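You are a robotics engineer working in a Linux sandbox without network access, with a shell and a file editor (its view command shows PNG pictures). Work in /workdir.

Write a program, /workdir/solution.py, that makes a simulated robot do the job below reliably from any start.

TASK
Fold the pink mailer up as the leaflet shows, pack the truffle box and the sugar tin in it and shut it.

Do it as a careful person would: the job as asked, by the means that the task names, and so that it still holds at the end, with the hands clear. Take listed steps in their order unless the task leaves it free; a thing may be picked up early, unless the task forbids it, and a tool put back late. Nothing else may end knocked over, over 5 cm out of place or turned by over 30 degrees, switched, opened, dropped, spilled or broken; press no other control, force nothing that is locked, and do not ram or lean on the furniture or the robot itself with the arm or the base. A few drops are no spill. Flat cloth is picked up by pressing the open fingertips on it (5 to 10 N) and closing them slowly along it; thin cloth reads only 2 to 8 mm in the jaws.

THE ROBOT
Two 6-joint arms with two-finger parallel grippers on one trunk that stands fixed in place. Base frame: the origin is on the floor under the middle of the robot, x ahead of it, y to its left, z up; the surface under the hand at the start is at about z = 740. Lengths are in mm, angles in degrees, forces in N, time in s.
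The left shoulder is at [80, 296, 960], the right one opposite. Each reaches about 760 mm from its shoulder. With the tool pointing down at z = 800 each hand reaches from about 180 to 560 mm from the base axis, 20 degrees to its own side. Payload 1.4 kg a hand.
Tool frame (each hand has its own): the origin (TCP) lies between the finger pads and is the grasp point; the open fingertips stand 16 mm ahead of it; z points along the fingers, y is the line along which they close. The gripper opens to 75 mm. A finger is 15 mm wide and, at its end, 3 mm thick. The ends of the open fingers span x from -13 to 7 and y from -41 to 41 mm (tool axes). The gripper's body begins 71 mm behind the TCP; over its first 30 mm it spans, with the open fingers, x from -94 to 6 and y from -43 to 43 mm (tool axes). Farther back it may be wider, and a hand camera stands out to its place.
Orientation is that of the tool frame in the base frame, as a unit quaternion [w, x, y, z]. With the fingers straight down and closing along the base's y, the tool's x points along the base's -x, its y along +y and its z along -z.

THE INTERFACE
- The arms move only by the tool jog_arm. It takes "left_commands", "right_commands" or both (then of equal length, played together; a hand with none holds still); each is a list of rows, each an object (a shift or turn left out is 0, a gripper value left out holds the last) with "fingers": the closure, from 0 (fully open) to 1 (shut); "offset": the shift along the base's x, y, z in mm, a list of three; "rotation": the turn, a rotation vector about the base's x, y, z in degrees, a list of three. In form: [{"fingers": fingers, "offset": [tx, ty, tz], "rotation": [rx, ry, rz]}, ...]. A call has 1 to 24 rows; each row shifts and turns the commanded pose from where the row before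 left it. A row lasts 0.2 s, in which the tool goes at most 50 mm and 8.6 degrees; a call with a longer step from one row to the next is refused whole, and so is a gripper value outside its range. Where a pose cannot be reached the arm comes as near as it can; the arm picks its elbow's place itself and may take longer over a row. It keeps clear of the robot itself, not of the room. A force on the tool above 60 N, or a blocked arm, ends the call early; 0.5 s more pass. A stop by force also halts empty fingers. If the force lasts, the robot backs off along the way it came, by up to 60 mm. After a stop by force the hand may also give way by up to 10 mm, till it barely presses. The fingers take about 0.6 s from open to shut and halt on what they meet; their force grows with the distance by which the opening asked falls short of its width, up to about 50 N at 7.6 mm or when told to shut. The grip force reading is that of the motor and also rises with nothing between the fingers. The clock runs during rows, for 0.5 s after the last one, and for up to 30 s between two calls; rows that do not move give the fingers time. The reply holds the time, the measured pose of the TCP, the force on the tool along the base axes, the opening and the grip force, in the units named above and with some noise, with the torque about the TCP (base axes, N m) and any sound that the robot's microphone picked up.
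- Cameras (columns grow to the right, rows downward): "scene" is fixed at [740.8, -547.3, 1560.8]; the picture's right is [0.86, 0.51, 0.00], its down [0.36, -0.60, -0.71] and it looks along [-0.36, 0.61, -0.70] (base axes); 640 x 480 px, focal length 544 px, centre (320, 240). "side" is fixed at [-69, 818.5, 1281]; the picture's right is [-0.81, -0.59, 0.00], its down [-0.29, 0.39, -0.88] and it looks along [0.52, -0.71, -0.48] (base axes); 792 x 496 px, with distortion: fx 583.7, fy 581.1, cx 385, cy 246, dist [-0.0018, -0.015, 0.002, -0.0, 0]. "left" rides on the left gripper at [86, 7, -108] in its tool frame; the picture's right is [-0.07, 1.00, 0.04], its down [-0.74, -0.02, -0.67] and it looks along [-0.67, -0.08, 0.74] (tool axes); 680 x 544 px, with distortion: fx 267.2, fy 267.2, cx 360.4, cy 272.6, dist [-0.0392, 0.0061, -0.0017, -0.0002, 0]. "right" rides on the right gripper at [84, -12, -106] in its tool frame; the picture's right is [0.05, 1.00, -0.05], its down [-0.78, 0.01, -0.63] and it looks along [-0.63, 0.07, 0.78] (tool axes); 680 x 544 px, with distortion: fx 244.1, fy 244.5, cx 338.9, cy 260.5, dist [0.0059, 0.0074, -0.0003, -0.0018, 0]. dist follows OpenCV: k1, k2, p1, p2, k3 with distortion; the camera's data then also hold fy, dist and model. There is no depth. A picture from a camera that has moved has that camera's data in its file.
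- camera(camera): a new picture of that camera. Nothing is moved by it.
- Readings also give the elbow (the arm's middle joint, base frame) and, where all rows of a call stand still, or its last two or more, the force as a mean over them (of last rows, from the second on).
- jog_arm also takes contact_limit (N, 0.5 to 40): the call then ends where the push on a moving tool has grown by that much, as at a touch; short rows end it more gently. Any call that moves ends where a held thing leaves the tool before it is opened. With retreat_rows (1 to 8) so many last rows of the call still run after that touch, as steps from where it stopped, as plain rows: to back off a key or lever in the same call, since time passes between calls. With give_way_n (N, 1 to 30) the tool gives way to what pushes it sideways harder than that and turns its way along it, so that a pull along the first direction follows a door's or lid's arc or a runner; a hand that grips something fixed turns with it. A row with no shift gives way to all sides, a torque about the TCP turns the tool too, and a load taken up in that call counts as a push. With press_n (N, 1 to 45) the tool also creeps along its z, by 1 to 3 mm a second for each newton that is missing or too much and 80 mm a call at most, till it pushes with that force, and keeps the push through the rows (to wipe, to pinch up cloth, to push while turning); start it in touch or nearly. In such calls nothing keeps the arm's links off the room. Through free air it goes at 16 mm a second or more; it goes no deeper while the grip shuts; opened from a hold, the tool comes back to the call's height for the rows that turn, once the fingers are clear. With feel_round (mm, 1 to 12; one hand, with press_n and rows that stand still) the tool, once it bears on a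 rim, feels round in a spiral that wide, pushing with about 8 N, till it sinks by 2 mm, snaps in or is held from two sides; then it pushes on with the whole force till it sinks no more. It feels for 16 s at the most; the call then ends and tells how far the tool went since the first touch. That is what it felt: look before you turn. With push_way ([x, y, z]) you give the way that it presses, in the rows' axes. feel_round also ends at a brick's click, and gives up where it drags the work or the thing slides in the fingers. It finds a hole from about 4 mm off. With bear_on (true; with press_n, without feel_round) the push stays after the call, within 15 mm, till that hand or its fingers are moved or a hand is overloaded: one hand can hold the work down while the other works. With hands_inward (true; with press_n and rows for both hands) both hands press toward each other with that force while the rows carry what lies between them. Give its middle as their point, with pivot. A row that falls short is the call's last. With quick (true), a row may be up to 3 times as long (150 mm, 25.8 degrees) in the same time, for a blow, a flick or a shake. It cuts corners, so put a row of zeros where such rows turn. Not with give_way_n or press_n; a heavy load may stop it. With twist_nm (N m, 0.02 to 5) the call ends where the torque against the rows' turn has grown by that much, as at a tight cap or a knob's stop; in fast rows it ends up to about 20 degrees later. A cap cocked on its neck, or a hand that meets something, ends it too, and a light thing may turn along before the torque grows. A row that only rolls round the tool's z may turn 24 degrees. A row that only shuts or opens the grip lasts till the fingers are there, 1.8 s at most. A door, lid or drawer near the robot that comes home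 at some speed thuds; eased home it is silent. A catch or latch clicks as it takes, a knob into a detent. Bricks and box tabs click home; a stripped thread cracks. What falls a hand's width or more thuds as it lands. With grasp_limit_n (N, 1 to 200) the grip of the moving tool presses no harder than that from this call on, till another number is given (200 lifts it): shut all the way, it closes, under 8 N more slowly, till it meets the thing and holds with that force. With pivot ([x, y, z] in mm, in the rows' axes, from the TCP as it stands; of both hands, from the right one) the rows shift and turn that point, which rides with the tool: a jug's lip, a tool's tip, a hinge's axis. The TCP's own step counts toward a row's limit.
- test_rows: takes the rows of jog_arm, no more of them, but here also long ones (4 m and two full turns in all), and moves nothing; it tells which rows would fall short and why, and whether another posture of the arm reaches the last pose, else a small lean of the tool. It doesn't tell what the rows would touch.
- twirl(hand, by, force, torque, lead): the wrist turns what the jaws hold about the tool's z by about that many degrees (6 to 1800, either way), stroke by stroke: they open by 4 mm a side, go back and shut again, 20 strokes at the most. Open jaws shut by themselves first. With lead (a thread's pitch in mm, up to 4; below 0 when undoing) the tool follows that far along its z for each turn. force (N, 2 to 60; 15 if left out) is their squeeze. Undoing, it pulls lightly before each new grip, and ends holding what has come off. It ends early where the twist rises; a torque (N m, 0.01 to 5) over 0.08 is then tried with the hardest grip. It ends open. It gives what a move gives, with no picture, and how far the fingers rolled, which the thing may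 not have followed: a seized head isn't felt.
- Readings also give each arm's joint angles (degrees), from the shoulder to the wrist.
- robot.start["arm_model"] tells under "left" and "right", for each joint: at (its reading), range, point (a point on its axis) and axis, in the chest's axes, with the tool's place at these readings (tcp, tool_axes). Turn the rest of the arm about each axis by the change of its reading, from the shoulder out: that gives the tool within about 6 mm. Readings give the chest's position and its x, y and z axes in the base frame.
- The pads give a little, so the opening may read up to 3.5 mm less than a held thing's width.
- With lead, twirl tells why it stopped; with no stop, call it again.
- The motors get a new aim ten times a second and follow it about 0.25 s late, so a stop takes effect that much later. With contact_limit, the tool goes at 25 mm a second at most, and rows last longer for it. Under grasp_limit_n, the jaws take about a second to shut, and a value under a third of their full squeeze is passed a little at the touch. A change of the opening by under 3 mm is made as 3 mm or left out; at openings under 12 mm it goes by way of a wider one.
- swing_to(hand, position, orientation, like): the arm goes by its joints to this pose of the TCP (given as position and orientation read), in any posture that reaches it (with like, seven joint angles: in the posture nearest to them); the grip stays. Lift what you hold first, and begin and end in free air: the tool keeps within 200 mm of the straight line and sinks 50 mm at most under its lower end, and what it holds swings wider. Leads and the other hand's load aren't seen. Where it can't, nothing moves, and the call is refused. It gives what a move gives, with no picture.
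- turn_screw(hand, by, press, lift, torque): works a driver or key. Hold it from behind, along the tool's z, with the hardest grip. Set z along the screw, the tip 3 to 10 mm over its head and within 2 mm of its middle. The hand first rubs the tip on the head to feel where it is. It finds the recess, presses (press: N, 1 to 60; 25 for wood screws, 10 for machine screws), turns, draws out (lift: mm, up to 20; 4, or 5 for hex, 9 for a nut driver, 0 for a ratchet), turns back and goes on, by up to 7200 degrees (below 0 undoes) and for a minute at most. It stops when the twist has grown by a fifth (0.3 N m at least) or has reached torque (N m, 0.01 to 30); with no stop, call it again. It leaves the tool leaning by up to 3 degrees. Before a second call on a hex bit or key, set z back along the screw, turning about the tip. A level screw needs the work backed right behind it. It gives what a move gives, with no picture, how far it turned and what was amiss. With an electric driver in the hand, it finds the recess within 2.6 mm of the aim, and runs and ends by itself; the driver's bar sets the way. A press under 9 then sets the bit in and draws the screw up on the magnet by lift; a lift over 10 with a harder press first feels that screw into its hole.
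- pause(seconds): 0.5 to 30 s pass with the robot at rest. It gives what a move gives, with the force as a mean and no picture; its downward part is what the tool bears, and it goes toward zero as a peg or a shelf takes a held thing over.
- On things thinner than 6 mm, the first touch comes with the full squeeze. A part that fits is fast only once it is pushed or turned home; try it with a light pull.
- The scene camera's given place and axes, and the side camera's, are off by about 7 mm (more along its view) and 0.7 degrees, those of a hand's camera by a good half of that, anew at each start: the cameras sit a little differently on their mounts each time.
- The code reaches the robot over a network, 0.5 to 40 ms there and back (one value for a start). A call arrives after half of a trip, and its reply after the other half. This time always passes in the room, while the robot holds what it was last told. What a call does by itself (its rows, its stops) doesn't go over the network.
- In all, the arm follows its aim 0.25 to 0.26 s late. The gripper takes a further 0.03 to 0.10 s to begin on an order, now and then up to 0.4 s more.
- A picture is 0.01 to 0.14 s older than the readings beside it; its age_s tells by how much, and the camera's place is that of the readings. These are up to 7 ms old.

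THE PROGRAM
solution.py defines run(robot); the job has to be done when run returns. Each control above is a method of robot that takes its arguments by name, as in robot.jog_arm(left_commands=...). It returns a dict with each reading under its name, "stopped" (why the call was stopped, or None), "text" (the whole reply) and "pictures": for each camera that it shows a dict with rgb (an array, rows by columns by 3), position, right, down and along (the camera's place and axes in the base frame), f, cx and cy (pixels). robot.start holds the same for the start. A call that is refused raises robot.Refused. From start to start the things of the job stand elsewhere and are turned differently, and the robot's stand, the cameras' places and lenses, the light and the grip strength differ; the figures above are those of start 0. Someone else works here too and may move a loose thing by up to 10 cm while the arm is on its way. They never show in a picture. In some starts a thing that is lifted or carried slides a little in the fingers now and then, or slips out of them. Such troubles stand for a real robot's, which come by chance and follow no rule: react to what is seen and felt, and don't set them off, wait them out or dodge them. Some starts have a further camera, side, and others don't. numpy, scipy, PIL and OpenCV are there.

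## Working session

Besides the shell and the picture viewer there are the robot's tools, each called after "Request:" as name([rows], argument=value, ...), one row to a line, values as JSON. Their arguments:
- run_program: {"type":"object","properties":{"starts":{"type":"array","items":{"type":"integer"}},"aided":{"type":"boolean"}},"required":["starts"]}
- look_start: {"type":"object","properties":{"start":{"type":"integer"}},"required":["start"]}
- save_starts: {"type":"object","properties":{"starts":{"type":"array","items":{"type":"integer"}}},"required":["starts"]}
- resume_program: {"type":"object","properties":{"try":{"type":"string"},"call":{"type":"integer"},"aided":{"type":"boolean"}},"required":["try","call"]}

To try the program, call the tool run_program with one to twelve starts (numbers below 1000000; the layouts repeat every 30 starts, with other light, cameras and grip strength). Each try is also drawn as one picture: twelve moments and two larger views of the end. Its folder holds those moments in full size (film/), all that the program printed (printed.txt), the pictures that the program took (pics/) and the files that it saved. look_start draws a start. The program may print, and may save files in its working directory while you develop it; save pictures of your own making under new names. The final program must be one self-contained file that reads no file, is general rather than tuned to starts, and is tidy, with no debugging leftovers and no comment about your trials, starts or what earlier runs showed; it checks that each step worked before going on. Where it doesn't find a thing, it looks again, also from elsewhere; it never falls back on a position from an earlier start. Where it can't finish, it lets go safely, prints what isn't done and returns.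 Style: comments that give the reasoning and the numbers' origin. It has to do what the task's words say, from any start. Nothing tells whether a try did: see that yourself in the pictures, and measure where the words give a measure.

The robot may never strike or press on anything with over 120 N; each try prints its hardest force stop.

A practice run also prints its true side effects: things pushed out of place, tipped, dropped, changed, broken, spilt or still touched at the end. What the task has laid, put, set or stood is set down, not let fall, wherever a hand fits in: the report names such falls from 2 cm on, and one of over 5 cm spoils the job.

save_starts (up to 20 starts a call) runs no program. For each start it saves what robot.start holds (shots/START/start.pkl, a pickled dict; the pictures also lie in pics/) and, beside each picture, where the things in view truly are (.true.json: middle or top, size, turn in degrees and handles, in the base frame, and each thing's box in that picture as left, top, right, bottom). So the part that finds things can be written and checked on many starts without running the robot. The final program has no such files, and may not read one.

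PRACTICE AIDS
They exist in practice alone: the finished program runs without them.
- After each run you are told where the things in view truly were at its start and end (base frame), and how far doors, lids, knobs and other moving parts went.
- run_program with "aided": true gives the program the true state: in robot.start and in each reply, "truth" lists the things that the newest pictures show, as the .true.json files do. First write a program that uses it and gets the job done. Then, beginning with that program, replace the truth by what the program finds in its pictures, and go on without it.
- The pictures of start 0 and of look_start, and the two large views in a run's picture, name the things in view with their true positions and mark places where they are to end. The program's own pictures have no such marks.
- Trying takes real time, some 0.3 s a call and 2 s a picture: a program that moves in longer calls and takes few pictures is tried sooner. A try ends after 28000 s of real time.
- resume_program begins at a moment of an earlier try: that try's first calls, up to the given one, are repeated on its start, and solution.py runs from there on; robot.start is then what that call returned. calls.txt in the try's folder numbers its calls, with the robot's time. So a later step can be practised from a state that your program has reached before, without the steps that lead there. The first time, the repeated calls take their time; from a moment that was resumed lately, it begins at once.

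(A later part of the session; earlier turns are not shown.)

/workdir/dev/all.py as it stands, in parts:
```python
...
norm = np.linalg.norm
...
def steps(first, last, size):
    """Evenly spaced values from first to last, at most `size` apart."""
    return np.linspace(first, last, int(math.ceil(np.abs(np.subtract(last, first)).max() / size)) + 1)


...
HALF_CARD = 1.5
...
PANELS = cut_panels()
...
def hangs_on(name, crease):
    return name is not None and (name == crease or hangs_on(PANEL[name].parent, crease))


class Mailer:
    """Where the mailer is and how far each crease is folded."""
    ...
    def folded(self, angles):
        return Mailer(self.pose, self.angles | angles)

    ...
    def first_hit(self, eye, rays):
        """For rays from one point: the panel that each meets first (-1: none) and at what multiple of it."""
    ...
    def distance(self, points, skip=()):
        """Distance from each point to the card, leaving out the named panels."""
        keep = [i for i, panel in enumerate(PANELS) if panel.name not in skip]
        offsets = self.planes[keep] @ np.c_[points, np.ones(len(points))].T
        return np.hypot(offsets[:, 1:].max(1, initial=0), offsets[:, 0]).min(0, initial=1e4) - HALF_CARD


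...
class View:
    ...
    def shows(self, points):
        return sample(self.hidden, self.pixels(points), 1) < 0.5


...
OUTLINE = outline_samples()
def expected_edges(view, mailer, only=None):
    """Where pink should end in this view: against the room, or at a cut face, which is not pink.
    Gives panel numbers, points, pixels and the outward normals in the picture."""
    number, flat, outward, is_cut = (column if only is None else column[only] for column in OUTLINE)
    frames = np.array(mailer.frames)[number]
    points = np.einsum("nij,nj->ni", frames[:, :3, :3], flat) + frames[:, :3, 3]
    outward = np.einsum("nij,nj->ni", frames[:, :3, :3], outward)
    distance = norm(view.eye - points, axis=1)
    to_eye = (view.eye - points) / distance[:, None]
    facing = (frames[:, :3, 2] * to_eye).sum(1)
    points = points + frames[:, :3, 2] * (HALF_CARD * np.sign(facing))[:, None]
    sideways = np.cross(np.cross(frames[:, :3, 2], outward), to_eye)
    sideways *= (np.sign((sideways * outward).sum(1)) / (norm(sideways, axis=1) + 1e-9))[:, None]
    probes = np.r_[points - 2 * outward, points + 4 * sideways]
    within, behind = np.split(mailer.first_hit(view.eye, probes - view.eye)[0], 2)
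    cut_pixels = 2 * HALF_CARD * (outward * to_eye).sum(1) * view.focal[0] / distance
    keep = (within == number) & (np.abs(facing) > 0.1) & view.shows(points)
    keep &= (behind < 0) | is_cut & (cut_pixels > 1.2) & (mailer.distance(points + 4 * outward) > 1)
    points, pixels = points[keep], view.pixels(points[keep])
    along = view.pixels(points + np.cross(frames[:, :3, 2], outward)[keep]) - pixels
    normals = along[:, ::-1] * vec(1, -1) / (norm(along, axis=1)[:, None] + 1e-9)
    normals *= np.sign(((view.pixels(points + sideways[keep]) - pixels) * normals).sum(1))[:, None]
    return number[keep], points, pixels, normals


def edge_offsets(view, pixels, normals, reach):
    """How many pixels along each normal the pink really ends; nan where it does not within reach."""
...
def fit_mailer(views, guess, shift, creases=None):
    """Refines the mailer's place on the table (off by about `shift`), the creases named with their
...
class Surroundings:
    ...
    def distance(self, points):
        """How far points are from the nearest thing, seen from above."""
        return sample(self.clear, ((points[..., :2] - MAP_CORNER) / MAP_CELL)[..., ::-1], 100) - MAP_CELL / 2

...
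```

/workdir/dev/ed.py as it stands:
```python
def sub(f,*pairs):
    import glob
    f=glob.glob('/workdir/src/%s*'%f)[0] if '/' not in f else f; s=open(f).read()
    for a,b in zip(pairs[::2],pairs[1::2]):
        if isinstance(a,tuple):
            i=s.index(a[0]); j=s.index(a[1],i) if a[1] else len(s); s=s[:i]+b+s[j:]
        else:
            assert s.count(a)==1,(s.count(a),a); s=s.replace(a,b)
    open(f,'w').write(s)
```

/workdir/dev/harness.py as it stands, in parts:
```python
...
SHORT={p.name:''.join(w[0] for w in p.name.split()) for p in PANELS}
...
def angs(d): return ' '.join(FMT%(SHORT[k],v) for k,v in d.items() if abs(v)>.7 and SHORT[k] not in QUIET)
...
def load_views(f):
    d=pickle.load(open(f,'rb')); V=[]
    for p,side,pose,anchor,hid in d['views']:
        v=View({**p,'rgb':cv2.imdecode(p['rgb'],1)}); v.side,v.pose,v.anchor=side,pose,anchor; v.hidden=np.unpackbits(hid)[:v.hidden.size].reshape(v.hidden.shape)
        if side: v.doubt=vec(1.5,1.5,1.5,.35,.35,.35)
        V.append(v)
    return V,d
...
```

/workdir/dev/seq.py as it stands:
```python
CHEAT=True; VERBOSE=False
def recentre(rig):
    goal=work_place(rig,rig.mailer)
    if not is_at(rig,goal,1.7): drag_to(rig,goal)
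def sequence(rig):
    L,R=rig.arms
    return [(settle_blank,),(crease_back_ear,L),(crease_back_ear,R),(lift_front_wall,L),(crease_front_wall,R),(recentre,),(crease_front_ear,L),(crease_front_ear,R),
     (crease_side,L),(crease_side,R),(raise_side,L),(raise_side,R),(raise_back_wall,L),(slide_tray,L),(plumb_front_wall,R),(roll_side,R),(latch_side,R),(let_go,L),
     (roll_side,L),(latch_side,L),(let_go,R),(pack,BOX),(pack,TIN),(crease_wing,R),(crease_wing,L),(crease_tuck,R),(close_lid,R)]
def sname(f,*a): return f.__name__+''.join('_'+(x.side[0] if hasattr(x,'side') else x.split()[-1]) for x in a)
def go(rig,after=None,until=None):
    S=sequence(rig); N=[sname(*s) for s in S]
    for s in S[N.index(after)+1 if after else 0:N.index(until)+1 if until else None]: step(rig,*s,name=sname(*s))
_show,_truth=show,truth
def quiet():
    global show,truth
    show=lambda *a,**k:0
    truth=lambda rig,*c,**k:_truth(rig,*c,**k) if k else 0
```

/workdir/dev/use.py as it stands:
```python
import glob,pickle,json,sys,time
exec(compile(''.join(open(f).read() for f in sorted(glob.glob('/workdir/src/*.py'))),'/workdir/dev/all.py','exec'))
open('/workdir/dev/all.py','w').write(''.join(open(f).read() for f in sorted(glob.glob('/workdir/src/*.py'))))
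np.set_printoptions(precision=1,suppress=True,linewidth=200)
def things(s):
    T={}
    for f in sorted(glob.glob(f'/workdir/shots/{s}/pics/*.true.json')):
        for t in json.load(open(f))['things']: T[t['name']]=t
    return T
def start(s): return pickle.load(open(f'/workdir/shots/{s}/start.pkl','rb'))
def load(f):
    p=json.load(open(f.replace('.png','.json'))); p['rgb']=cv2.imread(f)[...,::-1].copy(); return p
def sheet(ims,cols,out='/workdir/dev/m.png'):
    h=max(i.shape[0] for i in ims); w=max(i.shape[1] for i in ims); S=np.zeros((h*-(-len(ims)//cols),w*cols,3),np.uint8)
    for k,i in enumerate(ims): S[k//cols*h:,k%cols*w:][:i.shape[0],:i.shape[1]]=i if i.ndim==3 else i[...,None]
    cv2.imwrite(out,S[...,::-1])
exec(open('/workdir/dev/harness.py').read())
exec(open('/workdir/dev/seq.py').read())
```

Request:
resume_program(try="090_start19", call=85, aided=true)

```text
start 19: the program ran to its end; ended at 547 s after 216 calls; force stops 0; side effects: none; picture: runs/102_start19/film.png
truly, at the start (base frame, mm): pink mailer middle [485.0, -52.0, 741.0], turned -122.0 degrees; truffle box middle [491.0, 223.0, 751.0], turned 176.0 degrees; pink mailer inside top [488.0, -54.0, 742.0], turned -122.0 degrees; sugar tin middle [465.0, -319.0, 749.0], turned 62.0 degrees; battery middle [258.0, -553.0, 755.0], turned -112.0 degrees; battery middle [297.0, -569.0, 755.0], turned -112.0 degrees; battery rest middle [277.0, -561.0, 747.0], turned -112.0 degrees; white globe middle [397.0, -532.0, 765.0], turned 18.0 degrees; pink mailer front wall middle [407.0, -4.0, 741.0], turned to 0.0 degrees (shut 90.0, open 0.0); white globe middle [416.0, -590.0, 765.0], turned 18.0 degrees; pink mailer right front ear middle [346.0, -103.0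, 741.0], turned to -0.0 degrees (shut 90.0, open 0.0); white globe middle [455.0, -512.0, 765.0], turned 18.0 degrees; pink mailer left front ear middle [469.0, 95.0, 741.0], turned to -0.0 degrees (shut 90.0, open 0.0); globe holder middle [436.0, -551.0, 745.0], turned -72.0 degrees; white globe middle [474.0, -570.0, 765.0], turned 18.0 degrees; pink mailer right outer wall middle [418.0, -160.0, 741.0], turned to -0.0 degrees (shut 90.0, open 0.0)
truly, at the end (base frame, mm): pink mailer middle [427.0, 11.0, 741.0], turned -89.0 degrees; truffle box middle [552.0, 293.0, 751.0], turned -154.0 degrees; pink mailer inside top [431.0, 11.0, 743.0], turned -89.0 degrees; sugar tin middle [465.0, -319.0, 749.0], turned 62.0 degrees; pink mailer left outer wall middle [424.0, 127.0, 766.0], turned to 48.5 degrees (shut 90.0, open 0.0); pink mailer left front ear middle [389.0, 101.0, 775.0], turned to 88.0 degrees (shut 90.0, open 0.0); pink mailer right inner wall middle [430.0, -133.0, 830.0], turned to 30.4 degrees (shut 90.0, open 0.0); pink mailer left wall top middle [423.0, 151.0, 794.0], turned to 3.4 degrees (shut 90.0, open 0.0); pink mailer left back ear middle [515.0, 103.0, 767.0], turned to 89.7 degrees (shut 90.0, open 0.0); pink mailer left inner wall middle [423.0, 159.0, 829.0], turned to 27.9 degrees (shut 90.0, open 0.0); pink mailer right wall top middle [430.0, -128.0, 795.0], turned to 3.1 degrees (shut 90.0, open 0.0); pink mailer front wall middle [365.0, 10.0, 774.0], turned to 85.8 degrees (shut 90.0, open 0.0); pink mailer back wall middle [519.0, 13.0, 741.0], turned to -0.0 degrees (shut 90.0, open 0.0); pink mailer right front ear middle [394.0, -81.0, 775.0], turned to 87.9 degrees (shut 90.0, open 0.0); pink mailer right outer wall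 middle [429.0, -104.0, 767.0], turned to 49.9 degrees (shut 90.0, open 0.0); pink mailer left lid wing middle [608.0, 123.0, 741.0], turned to 1.1 degrees (shut 90.0, open 0.0)
truly, parts that move: pink mailer front wall turns from 90 (shut) to 0 (open) degrees: 0 at the start, 0 to 143.8 on the way, 85.8 at the end; pink mailer right front ear turns from 90 (shut) to 0 (open) degrees: -0 at the start, -20.5 to 149.3 on the way, 87.9 at the end; pink mailer left front ear turns from 90 (shut) to 0 (open) degrees: -0 at the start, -20.5 to 149.8 on the way, 88 at the end; pink mailer right outer wall turns from 90 (shut) to 0 (open) degrees: -0 at the start, -0 to 90.4 on the way, 49.9 at the end; pink mailer left outer wall turns from 90 (shut) to 0 (open) degrees: -0 at the start, -0 to 88.3 on the way, 48.5 at the end; pink mailer left wall top turns from 90 (shut) to 0 (open) degrees: 0.1 at the start, 0 to 15.2 on the way, 3.4 at the end; pink mailer left inner wall turns from 90 (shut) to 0 (open) degrees: -0 at the start, -0 to 52.5 on the way, 27.9 at the end; pink mailer right wall top turns from 90 (shut) to 0 (open) degrees: 0.1 at the start, 0 to 15.8 on the way, 3.1 at the end
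0, 741] -88  lbe=22.4
  #116  l [-54.7  84.6  18.3] err [ 1.4 -0.4 -4.7] push [ 0.3 -0.1 -2.1] w 36.1
  #117 TRUE  [451, 10, 741] -88  lbe=155.1
  #122 TRUE  [451, 10, 741] -88  lbe=90.5
== crease_back_ear_r   #130  r [145.5  84.2  -0.4] err [-0.5 -0.8  1.8] push [-6.8  0.5 -3.7] w 36.7
  #137 TRUE  [452, 10, 741] -89  lbe=90.5 rbe=22.0
  #145  r [55.2 81.2 17.4] err [-0.9 -3.8 -5.6] push [-0.1 -0.3 -1.4] w 36.1
  #146 TRUE  [452, 10, 741] -88  lbe=90.5 rbe=156.5
  #151 TRUE  [452, 10, 741] -88  lbe=90.5 rbe=91.5
== lift_front_wall_l   #163  l [-90.6  38.1 135.4] err [-1.   0.1  0.5] push [ 0.1 -2.1  1.4] w 2.0
  #164 TRUE  [438, 10, 780] -89 40 fw=39.3 lbe=90.2 low=0.8 rbe=91.5
  #170 TRUE  [450, 9, 741] -89  fw=19.4 lbe=89.8 rbe=91.4
== crease_front_wall_r   #183  r [ 41.3 -33.4  16.5] err [ -8.7 -20.   -7.5] push [  3.4   0.4 -36.3] w 36.7
  #184 TRUE  [450, 9, 741] -89  fw=143.8 lfe=-20.5 lbe=89.8 rfe=-20.5 rbe=91.4
  #189 TRUE  [450, 9, 741] -89  fw=85.4 lfe=-8.5 lbe=89.8 rfe=-8.5 rbe=91.4
== recentre    drag [-231.7   -1.4] [234.3  -1.9] 3 [-0.9  1.   0.3]
  #201 TRUE  [426, 10, 741] -89  lfe=-8.5 lbe=89.8 rfe=-8.5 rbe=91.4
== crease_front_ear_l   #208  l [-132.   -62.5   41.7] err [-2.  -0.1  0.8] push [ 0.9  0.1 -1.3] w 2.0
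  #210  l [-56.2 -41.8  43.6] err [-0.8  0.7  1.1] push [ 0.1  0.  -0.1] w 2.0
  #211 TRUE  [426, 10, 741] -89  fw=85.1 lfe=149.7 lbe=89.7 rfe=-8.5 rbe=91.4
  #216 TRUE  [426, 11, 741] -89  fw=85.0 lfe=88.0 lbe=89.7 rfe=-8.5 rbe=91.4
== crease_front_ear_r   #225  r [130.2 -61.9  40.6] err [ 0.2  0.7 -0.3] push [-0.1 -0.1 -0.4] w 2.0
  #227  r [ 59.4 -41.7  45.9] err [4.1 0.9 3.3] push [-0.5  0.3 -1.8] w 2.0
  #228 TRUE  [426, 11, 743] -89 1 fw=85.8 lfe=88.0 lbe=89.7 low=1.1 llw=1.0 rfe=149.3 rbe=91.4
  #233 TRUE  [426, 11, 741] -89  fw=85.9 lfe=88.0 lbe=89.7 rfe=87.9 rbe=91.4
== crease_side_l   #241  l [-232.8   -0.7   -1.6] err [ 0.2 -0.7  1.9] push [ 6.5  0.2 -3.5] w 36.7
  #249 TRUE  [426, 11, 741] -89  fw=85.9 lfe=88.0 lbe=89.7 lwt=1.8 liw=26.7 rfe=87.9 rbe=91.4
== crease_side_r   #257  r [233.3  -0.1  -0.2] err [ 0.3 -0.1  1.8] push [-6.8  0.6 -4.8] w 36.7
  #265 TRUE  [426, 11, 741] -89  fw=85.8 lfe=88.0 lbe=89.7 rfe=87.9 rbe=91.4 rwt=2.0 riw=29.9
== raise_side_l   #283 TRUE  [426, 11, 741] -88  fw=85.8 lfe=88.0 lbe=89.7 low=48.5 lwt=3.4 liw=27.9 rfe=87.9 rbe=91.4 rwt=2.0 riw=29.8
== raise_side_r   #301 TRUE  [427, 11, 741] -89  fw=85.8 lfe=88.0 lbe=89.7 low=48.5 lwt=3.4 liw=27.9 llw=1.1 rfe=87.9 row=49.9 rwt=3.1 riw=30.4
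```

```bash
cd /workdir/dev
cat > v1.py <<'E'
from use import *
def tr(d): return {p.name:d['truth']['pink mailer '+p.name]['now'] for p in PANELS[1:] if 'pink mailer '+p.name in d['truth']}
def draw(v,M,scale=0.6):
    im=np.ascontiguousarray(np.clip(v.rgb*190,0,255).astype(np.uint8)); n,_,px,_=expected_edges(v,M)
    for p in px: cv2.circle(im,(int(p[0]),int(p[1])),1,(0,0,255),-1)
    return cv2.resize(im,None,fx=scale,fy=scale,interpolation=cv2.INTER_AREA)
if __name__=='__main__':
    ims=[]
    for f in sorted(glob.glob('/workdir/runs/088_start13/look*.pkl')):
        V,d=load_views(f)
        if not d['kw'].get('creases'): continue
        M=Mailer(d['pose'],d['angles']|tr(d)); M,s=fit_mailer(V,M,4); print(f[-7:-4],[SHORT[k] for k in d['kw']['creases']],'%.2f'%s); ims.append(draw(V[0],M,.5))
    sheet(ims[:16],4)
E
python v1.py
```

```text
111 ['fw'] 0.85
124 ['fw'] 0.85
140 ['lbe'] 0.94
152 ['lbe'] 0.89
168 ['rbe'] 0.92
180 ['rbe'] 0.87
196 ['lfe'] 0.79
211 ['rfe'] 0.93
227 ['liw'] 0.92
243 ['riw'] 0.92
261 ['low', 'lwt', 'liw'] 0.89
279 ['row', 'rwt', 'riw'] 0.82
394 ['rlw', 'l'] 0.80
410 ['llw', 'l'] 0.74
426 ['tf', 'l'] 0.85
440 ['l'] 0.67
```

View /workdir/dev/m.png

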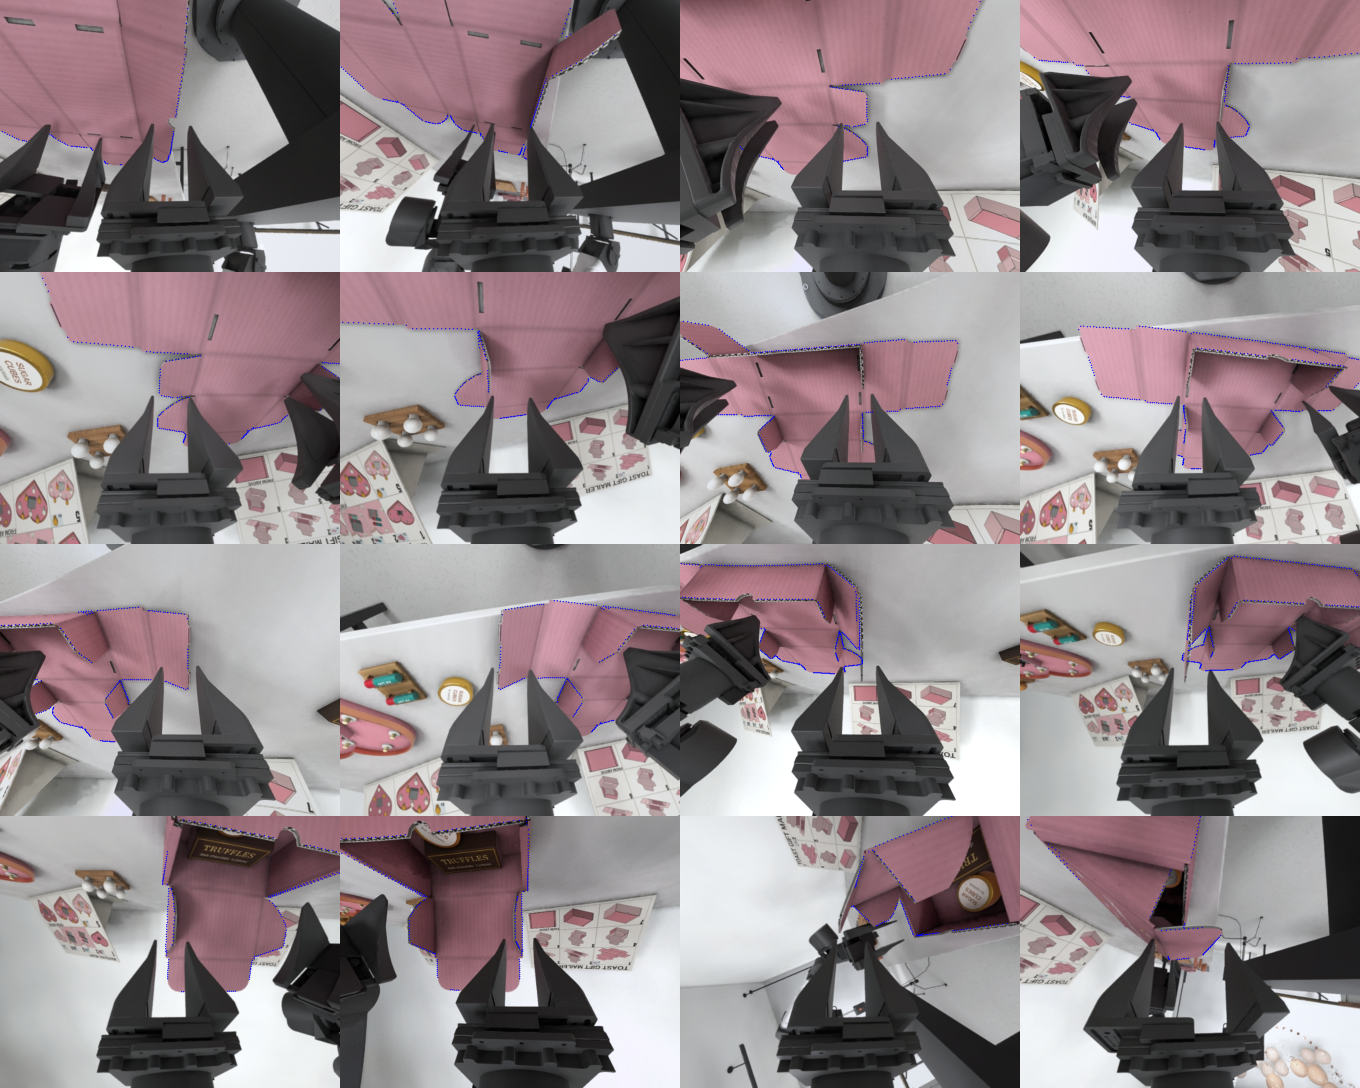

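```bash
cd /workdir/dev; cat > p.py <<'E'
from ed import sub
sub('c_','def fit_mailer(views, guess, shift, creases=None):','''def carried_by(creases):
    """Which of the outline's points move with these creases."""
    return np.array([any(hangs_on(panel.name, name) for name in creases) for panel in PANELS])[OUTLINE[0]]


def fit_mailer(views, guess, shift, creases=None, only=None):''','= expected_edges(view, mailer)\n','= expected_edges(view, mailer, only)\n',
'''/ (len(found) + 5)

''','''/ (len(found) + 5)


def agreement(views, mailer):
    """The number of the model's edge points that the pictures show within 2 mm, less that of the others."""
    score = 0
    for view in views:
        _, points, pixels, normals = expected_edges(view, mailer)
        reach = np.maximum(2 * view.focal[0] / norm(points - view.eye, axis=1), 1.5)
        score += np.nan_to_num(1 - 0.5 * (edge_offsets(view, pixels, normals, reach) / reach) ** 2, nan=-1).sum()
    return score


def measure(views, guess, shift, creases):
    """Like fit_mailer, for creases that may stand anywhere in their ranges."""
    mailer = fit_mailer(views, guess, shift, only=~carried_by(creases))[0]
    for name, (low, high) in [*creases.items()] * min(len(creases), 2):
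        mailer = max((mailer.folded({name: angle}) for angle in steps(low, high, 2 if name != "lid" else 1)),
                     key=lambda state: agreement(views, state) - 0.15 * abs(state.angles[name] - guess.angles[name]))
    return fit_mailer(views, mailer, 2, dict.fromkeys(creases, 2))

''')
E
python p.py; cat > v2.py <<'E'
from v1 import *
rng=np.random.default_rng(0)
RANGE={'wall top':(-2,30),'outer wall':(0,90),'inner wall':(-10,100),'lid':(-15,95),'front ear':(-60,130)}
def rg(k): return next((v for n,v in RANGE.items() if k.endswith(n)),(0,130))
for run in sys.argv[1:]:
    out=[]
    for f in sorted(glob.glob('/workdir/runs/%s*/look*.pkl'%run)):
        V,d=load_views(f); C=d['kw'].get('creases')
        if not C: continue
        T=d['angles']|tr(d); G=dict(T)
        for k in C: G[k]=np.clip(T[k]+rng.normal()*(4 if 'top' in k or k=='lid' else 15),*rg(k))
        t=time.time(); M,s=measure(V,Mailer(d['pose'],G),4,{k:rg(k) for k in C})
        out.append(' '.join('%s %.0f%+.1f'%(SHORT[k],T[k],M.angles[k]-T[k]) for k in C)+' (%.2f)'%s)
    print(run,'%.1fs'%(time.time()-t),' | '.join(out))
E
python v2.py 088_start13 102 & python v2.py 088_start4 100 085 082; wait
```

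```text
088_start4 3.6s fw 20-0.4 (0.87) | fw 95+0.9 (0.91) | lbe 24-0.3 (0.97) | lbe 89+0.7 (0.85) | rbe 24+0.8 (0.88) | rbe 89+1.9 (0.81) | lfe 88+29.7 (0.75) | rfe 89+13.4 (0.91) | liw 27+0.6 (0.87) | riw 26+0.1 (0.91) | low 50-0.7 lwt 3+27.2 liw 26-32.2 (0.82) | row 48-0.8 rwt 4+10.4 riw 27-11.6 (0.79)
100 0.9s fw 0-0.6 (0.90) | liw -2+0.6 (0.95) | lbe 25-0.2 (0.90) | riw -2+0.6 (0.94) | rbe 26+0.6 (0.91)
085 1.3s l 91-0.0 (0.73)
082 3.4s rlw 93-9.0 l -2+0.2 (0.80) | llw 87+0.9 l -1+0.7 (0.73) | tf 64+0.2 l 2-0.4 (0.78)
088_start13 1.2s fw 27+0.0 (0.85) | fw 95+0.8 (0.85) | lbe 23+0.1 (0.93) | lbe 93+1.3 (0.91) | rbe 21-0.0 (0.92) | rbe 94-0.0 (0.86) | lfe 88-4.4 (0.79) | rfe 88+13.7 (0.93) | liw 32+0.2 (0.93) | riw 32+0.7 (0.93) | low 50-0.6 lwt 3+25.5 liw 32-34.1 (0.88) | row 49-0.9 rwt 3+10.1 riw 33-10.2 (0.82) | rlw 93-9.3 l -1+0.0 (0.77) | llw 97+0.8 l -1+0.1 (0.74) | tf 43+4.7 l 2-0.4 (0.79) | l 62-0.3 (0.74)
102 3.1s lbe 22-0.3 (0.94) | lbe 90-2.4 (0.88) | rbe 22-0.1 (0.89) | rbe 92+3.0 (0.83) | fw 19-0.1 (0.86) | fw 85-1.7 (0.87) | lfe 88-4.6 (0.82) | rfe 88-17.8 (0.82) | liw 27+0.4 (0.88) | riw 30+1.4 (0.91) | low 48-2.4 lwt 3-0.6 liw 28+5.1 (0.79) | row 50-0.4 rwt 3-5.3 riw 30+7.3 (0.81)
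```

```bash
cd /workdir/dev; cat > p.py <<'E'
from ed import sub
sub('c_',('    facing = (frames','    points, pixels = points[keep]'),'''    face = frames[:, :3, 2] * np.sign((frames[:, :3, 2] * to_eye).sum(1, keepdims=True))
    points = points + HALF_CARD * face
    face_seen, cut_seen = (face * to_eye).sum(1), (outward * to_eye).sum(1)
    sideways = (outward * face_seen[:, None] - face * cut_seen[:, None]) / np.hypot(face_seen, cut_seen)[:, None]
    hits, depths = mailer.first_hit(view.eye, np.r_[points - 0.7 * sideways, points + 4 * sideways] - view.eye)
    within, behind = np.split(hits, 2)
    uncovered = (within == number) | (within >= 0) & (depths[:len(points)] > 1)
    keep = (within == number) & (face_seen > 0.1) & (behind < 0)
    keep |= uncovered & is_cut & (2 * HALF_CARD * cut_seen * view.focal[0] / distance > 1.2) & (mailer.distance(points + 4 * outward) > 1)
    keep &= view.shows(points)
''')
E
python p.py; sed -i "s/C=d\['kw'\].get('creases')/C=[k for k in d['kw'].get('creases') or () if 'top' not in k]/" v2.py; python v2.py 088_start13 102 & python v2.py 088_start4 100 085 082; wait
```

```text
088_start4 3.5s fw 20-0.4 (0.87) | fw 95+0.8 (0.92) | lbe 24-0.3 (0.97) | lbe 89-1.3 (0.84) | rbe 24+0.8 (0.88) | rbe 89-0.8 (0.76) | lfe 88-0.9 (0.85) | rfe 89-0.5 (0.91) | liw 27+0.6 (0.88) | riw 26+0.1 (0.91) | low 50-1.0 liw 26+1.8 (0.83) | row 48+0.8 riw 27-1.7 (0.78)
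100 0.9s fw 0-0.6 (0.90) | liw -2+0.6 (0.95) | lbe 25-0.2 (0.90) | riw -2+0.6 (0.94) | rbe 26+0.6 (0.92)
085 1.4s l 91+4.3 (0.82)
082 4.0s rlw 93-0.3 l -2+0.0 (0.88) | llw 87-5.1 l -1+0.4 (0.77) | tf 64+1.0 l 2-0.3 (0.82)
088_start13 1.4s fw 27+0.0 (0.85) | fw 95+0.1 (0.86) | lbe 23+0.1 (0.93) | lbe 93-0.2 (0.91) | rbe 21-0.1 (0.92) | rbe 94-0.1 (0.87) | lfe 88-0.2 (0.80) | rfe 88-0.0 (0.94) | liw 32+0.2 (0.93) | riw 32+0.7 (0.94) | low 50-0.7 liw 32+1.2 (0.88) | row 49-0.7 riw 33+1.5 (0.83) | rlw 93-9.3 l -1+0.2 (0.82) | llw 97+0.8 l -1+0.1 (0.75) | tf 43+10.8 l 2-0.6 (0.67) | l 62-0.4 (0.74)
102 3.4s lbe 22-0.3 (0.94) | lbe 90-0.7 (0.90) | rbe 22-0.1 (0.89) | rbe 92-0.1 (0.82) | fw 19-0.1 (0.88) | fw 85-2.0 (0.86) | lfe 88-0.9 (0.82) | rfe 88-0.0 (0.85) | liw 27+0.5 (0.88) | riw 30+1.4 (0.91) | low 48-2.3 liw 28+4.4 (0.79) | row 50-0.8 riw 30+2.3 (0.80)
```

```bash
cd /workdir/dev; cat > v3.py <<'E'
from v1 import *
ims=[]
for f in sys.argv[1:]:
    r,n=f.split(':'); V,d=load_views(glob.glob('/workdir/runs/%s*/look%s.pkl'%(r,n))[0]); M=Mailer(d['pose'],d['angles']|tr(d)); M,s=fit_mailer(V,M,4); print(s,angs(M.angles))
    ims+=[draw(v,M,1) for v in V]
sheet(ims,2)
E
python v3.py 088_start13:394 088_start13:426
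```

```text
0.8595505617977528 fw=89 bw=89 l=-1 lfe=90 lbe=90 low=90 lwt=93 liw=86 rfe=90 rbe=90 row=90 rwt=80 riw=100 rlw=93
0.8664495114006515 fw=90 bw=91 l=2 tf=43 lfe=90 lbe=90 low=90 lwt=93 liw=86 llw=97 rfe=90 rbe=90 row=90 rwt=80 riw=100 rlw=93
```

View /workdir/dev/m.png

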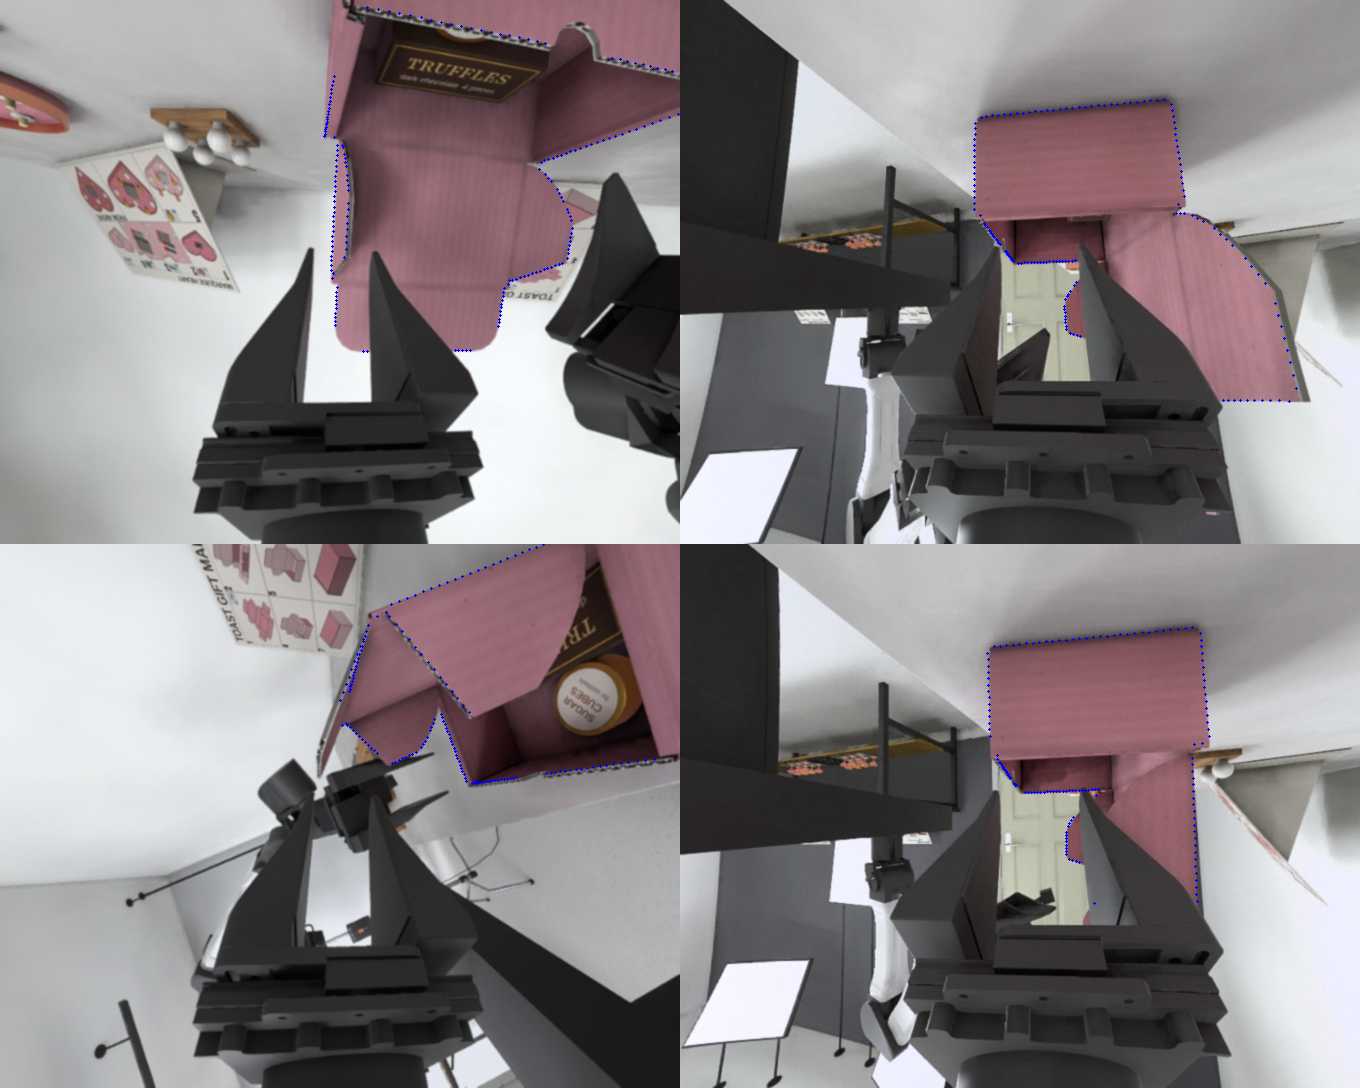

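```bash
cd /workdir/dev; cat > p.py <<'E'
from ed import sub
sub('c_',('def agreement','def measure'),'''def agreement(views, mailer):
    """The number of the model's edge points that the pictures show within 2 mm, less that of the others.
    Points that fall on the same piece of an edge count as one."""
    score = 0
    for view in views:
        _, points, pixels, normals = expected_edges(view, mailer)
        reach = np.maximum(2 * view.focal[0] / norm(points - view.eye, axis=1), 1.5)
        merit = np.nan_to_num(1 - 0.5 * (edge_offsets(view, pixels, normals, reach) / reach) ** 2, nan=-1)
        score += (merit / (np.clip(1 - cdist(pixels, pixels) / (3 * reach), 0, 1) * (normals @ normals.T > 0)).sum(0)).sum()
    return score


''','- 0.15 * abs(state','- 0.08 * abs(state')
E
python p.py; python v2.py 088_start13 102 & python v2.py 088_start4 085 082; wait
```

```text
088_start4 3.1s fw 20-0.4 (0.87) | fw 95+0.8 (0.92) | lbe 24-0.3 (0.97) | lbe 89-1.0 (0.84) | rbe 24+0.3 (0.88) | rbe 89-0.8 (0.76) | lfe 88-0.9 (0.85) | rfe 89-0.5 (0.91) | liw 27+0.6 (0.88) | riw 26+0.1 (0.91) | low 50-0.7 liw 26+1.2 (0.86) | row 48-0.3 riw 27-0.7 (0.73)
085 1.2s l 91+4.3 (0.83)
082 3.6s rlw 93-7.0 l -2+0.2 (0.86) | llw 87-5.1 l -1+0.3 (0.77) | tf 64+0.7 l 2-0.3 (0.82)
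088_start13 1.3s fw 27+0.0 (0.85) | fw 95+0.1 (0.86) | lbe 23+0.1 (0.93) | lbe 93-0.2 (0.91) | rbe 21-0.1 (0.92) | rbe 94-0.1 (0.87) | lfe 88-0.2 (0.80) | rfe 88-0.0 (0.94) | liw 32+0.2 (0.93) | riw 32+0.7 (0.94) | low 50-0.5 liw 32+0.9 (0.88) | row 49-0.7 riw 33+1.5 (0.83) | rlw 93-7.2 l -1+0.2 (0.83) | llw 97+0.8 l -1+0.1 (0.75) | tf 43+10.8 l 2-0.6 (0.67) | l 62-0.4 (0.74)
102 2.8s lbe 22-0.3 (0.94) | lbe 90-0.7 (0.90) | rbe 22-0.1 (0.89) | rbe 92-0.1 (0.82) | fw 19-0.1 (0.88) | fw 85-2.0 (0.86) | lfe 88-0.9 (0.82) | rfe 88-0.0 (0.85) | liw 27+0.5 (0.88) | riw 30+1.4 (0.91) | low 48-1.0 liw 28+1.9 (0.78) | row 50-0.8 riw 30+2.3 (0.80)
```

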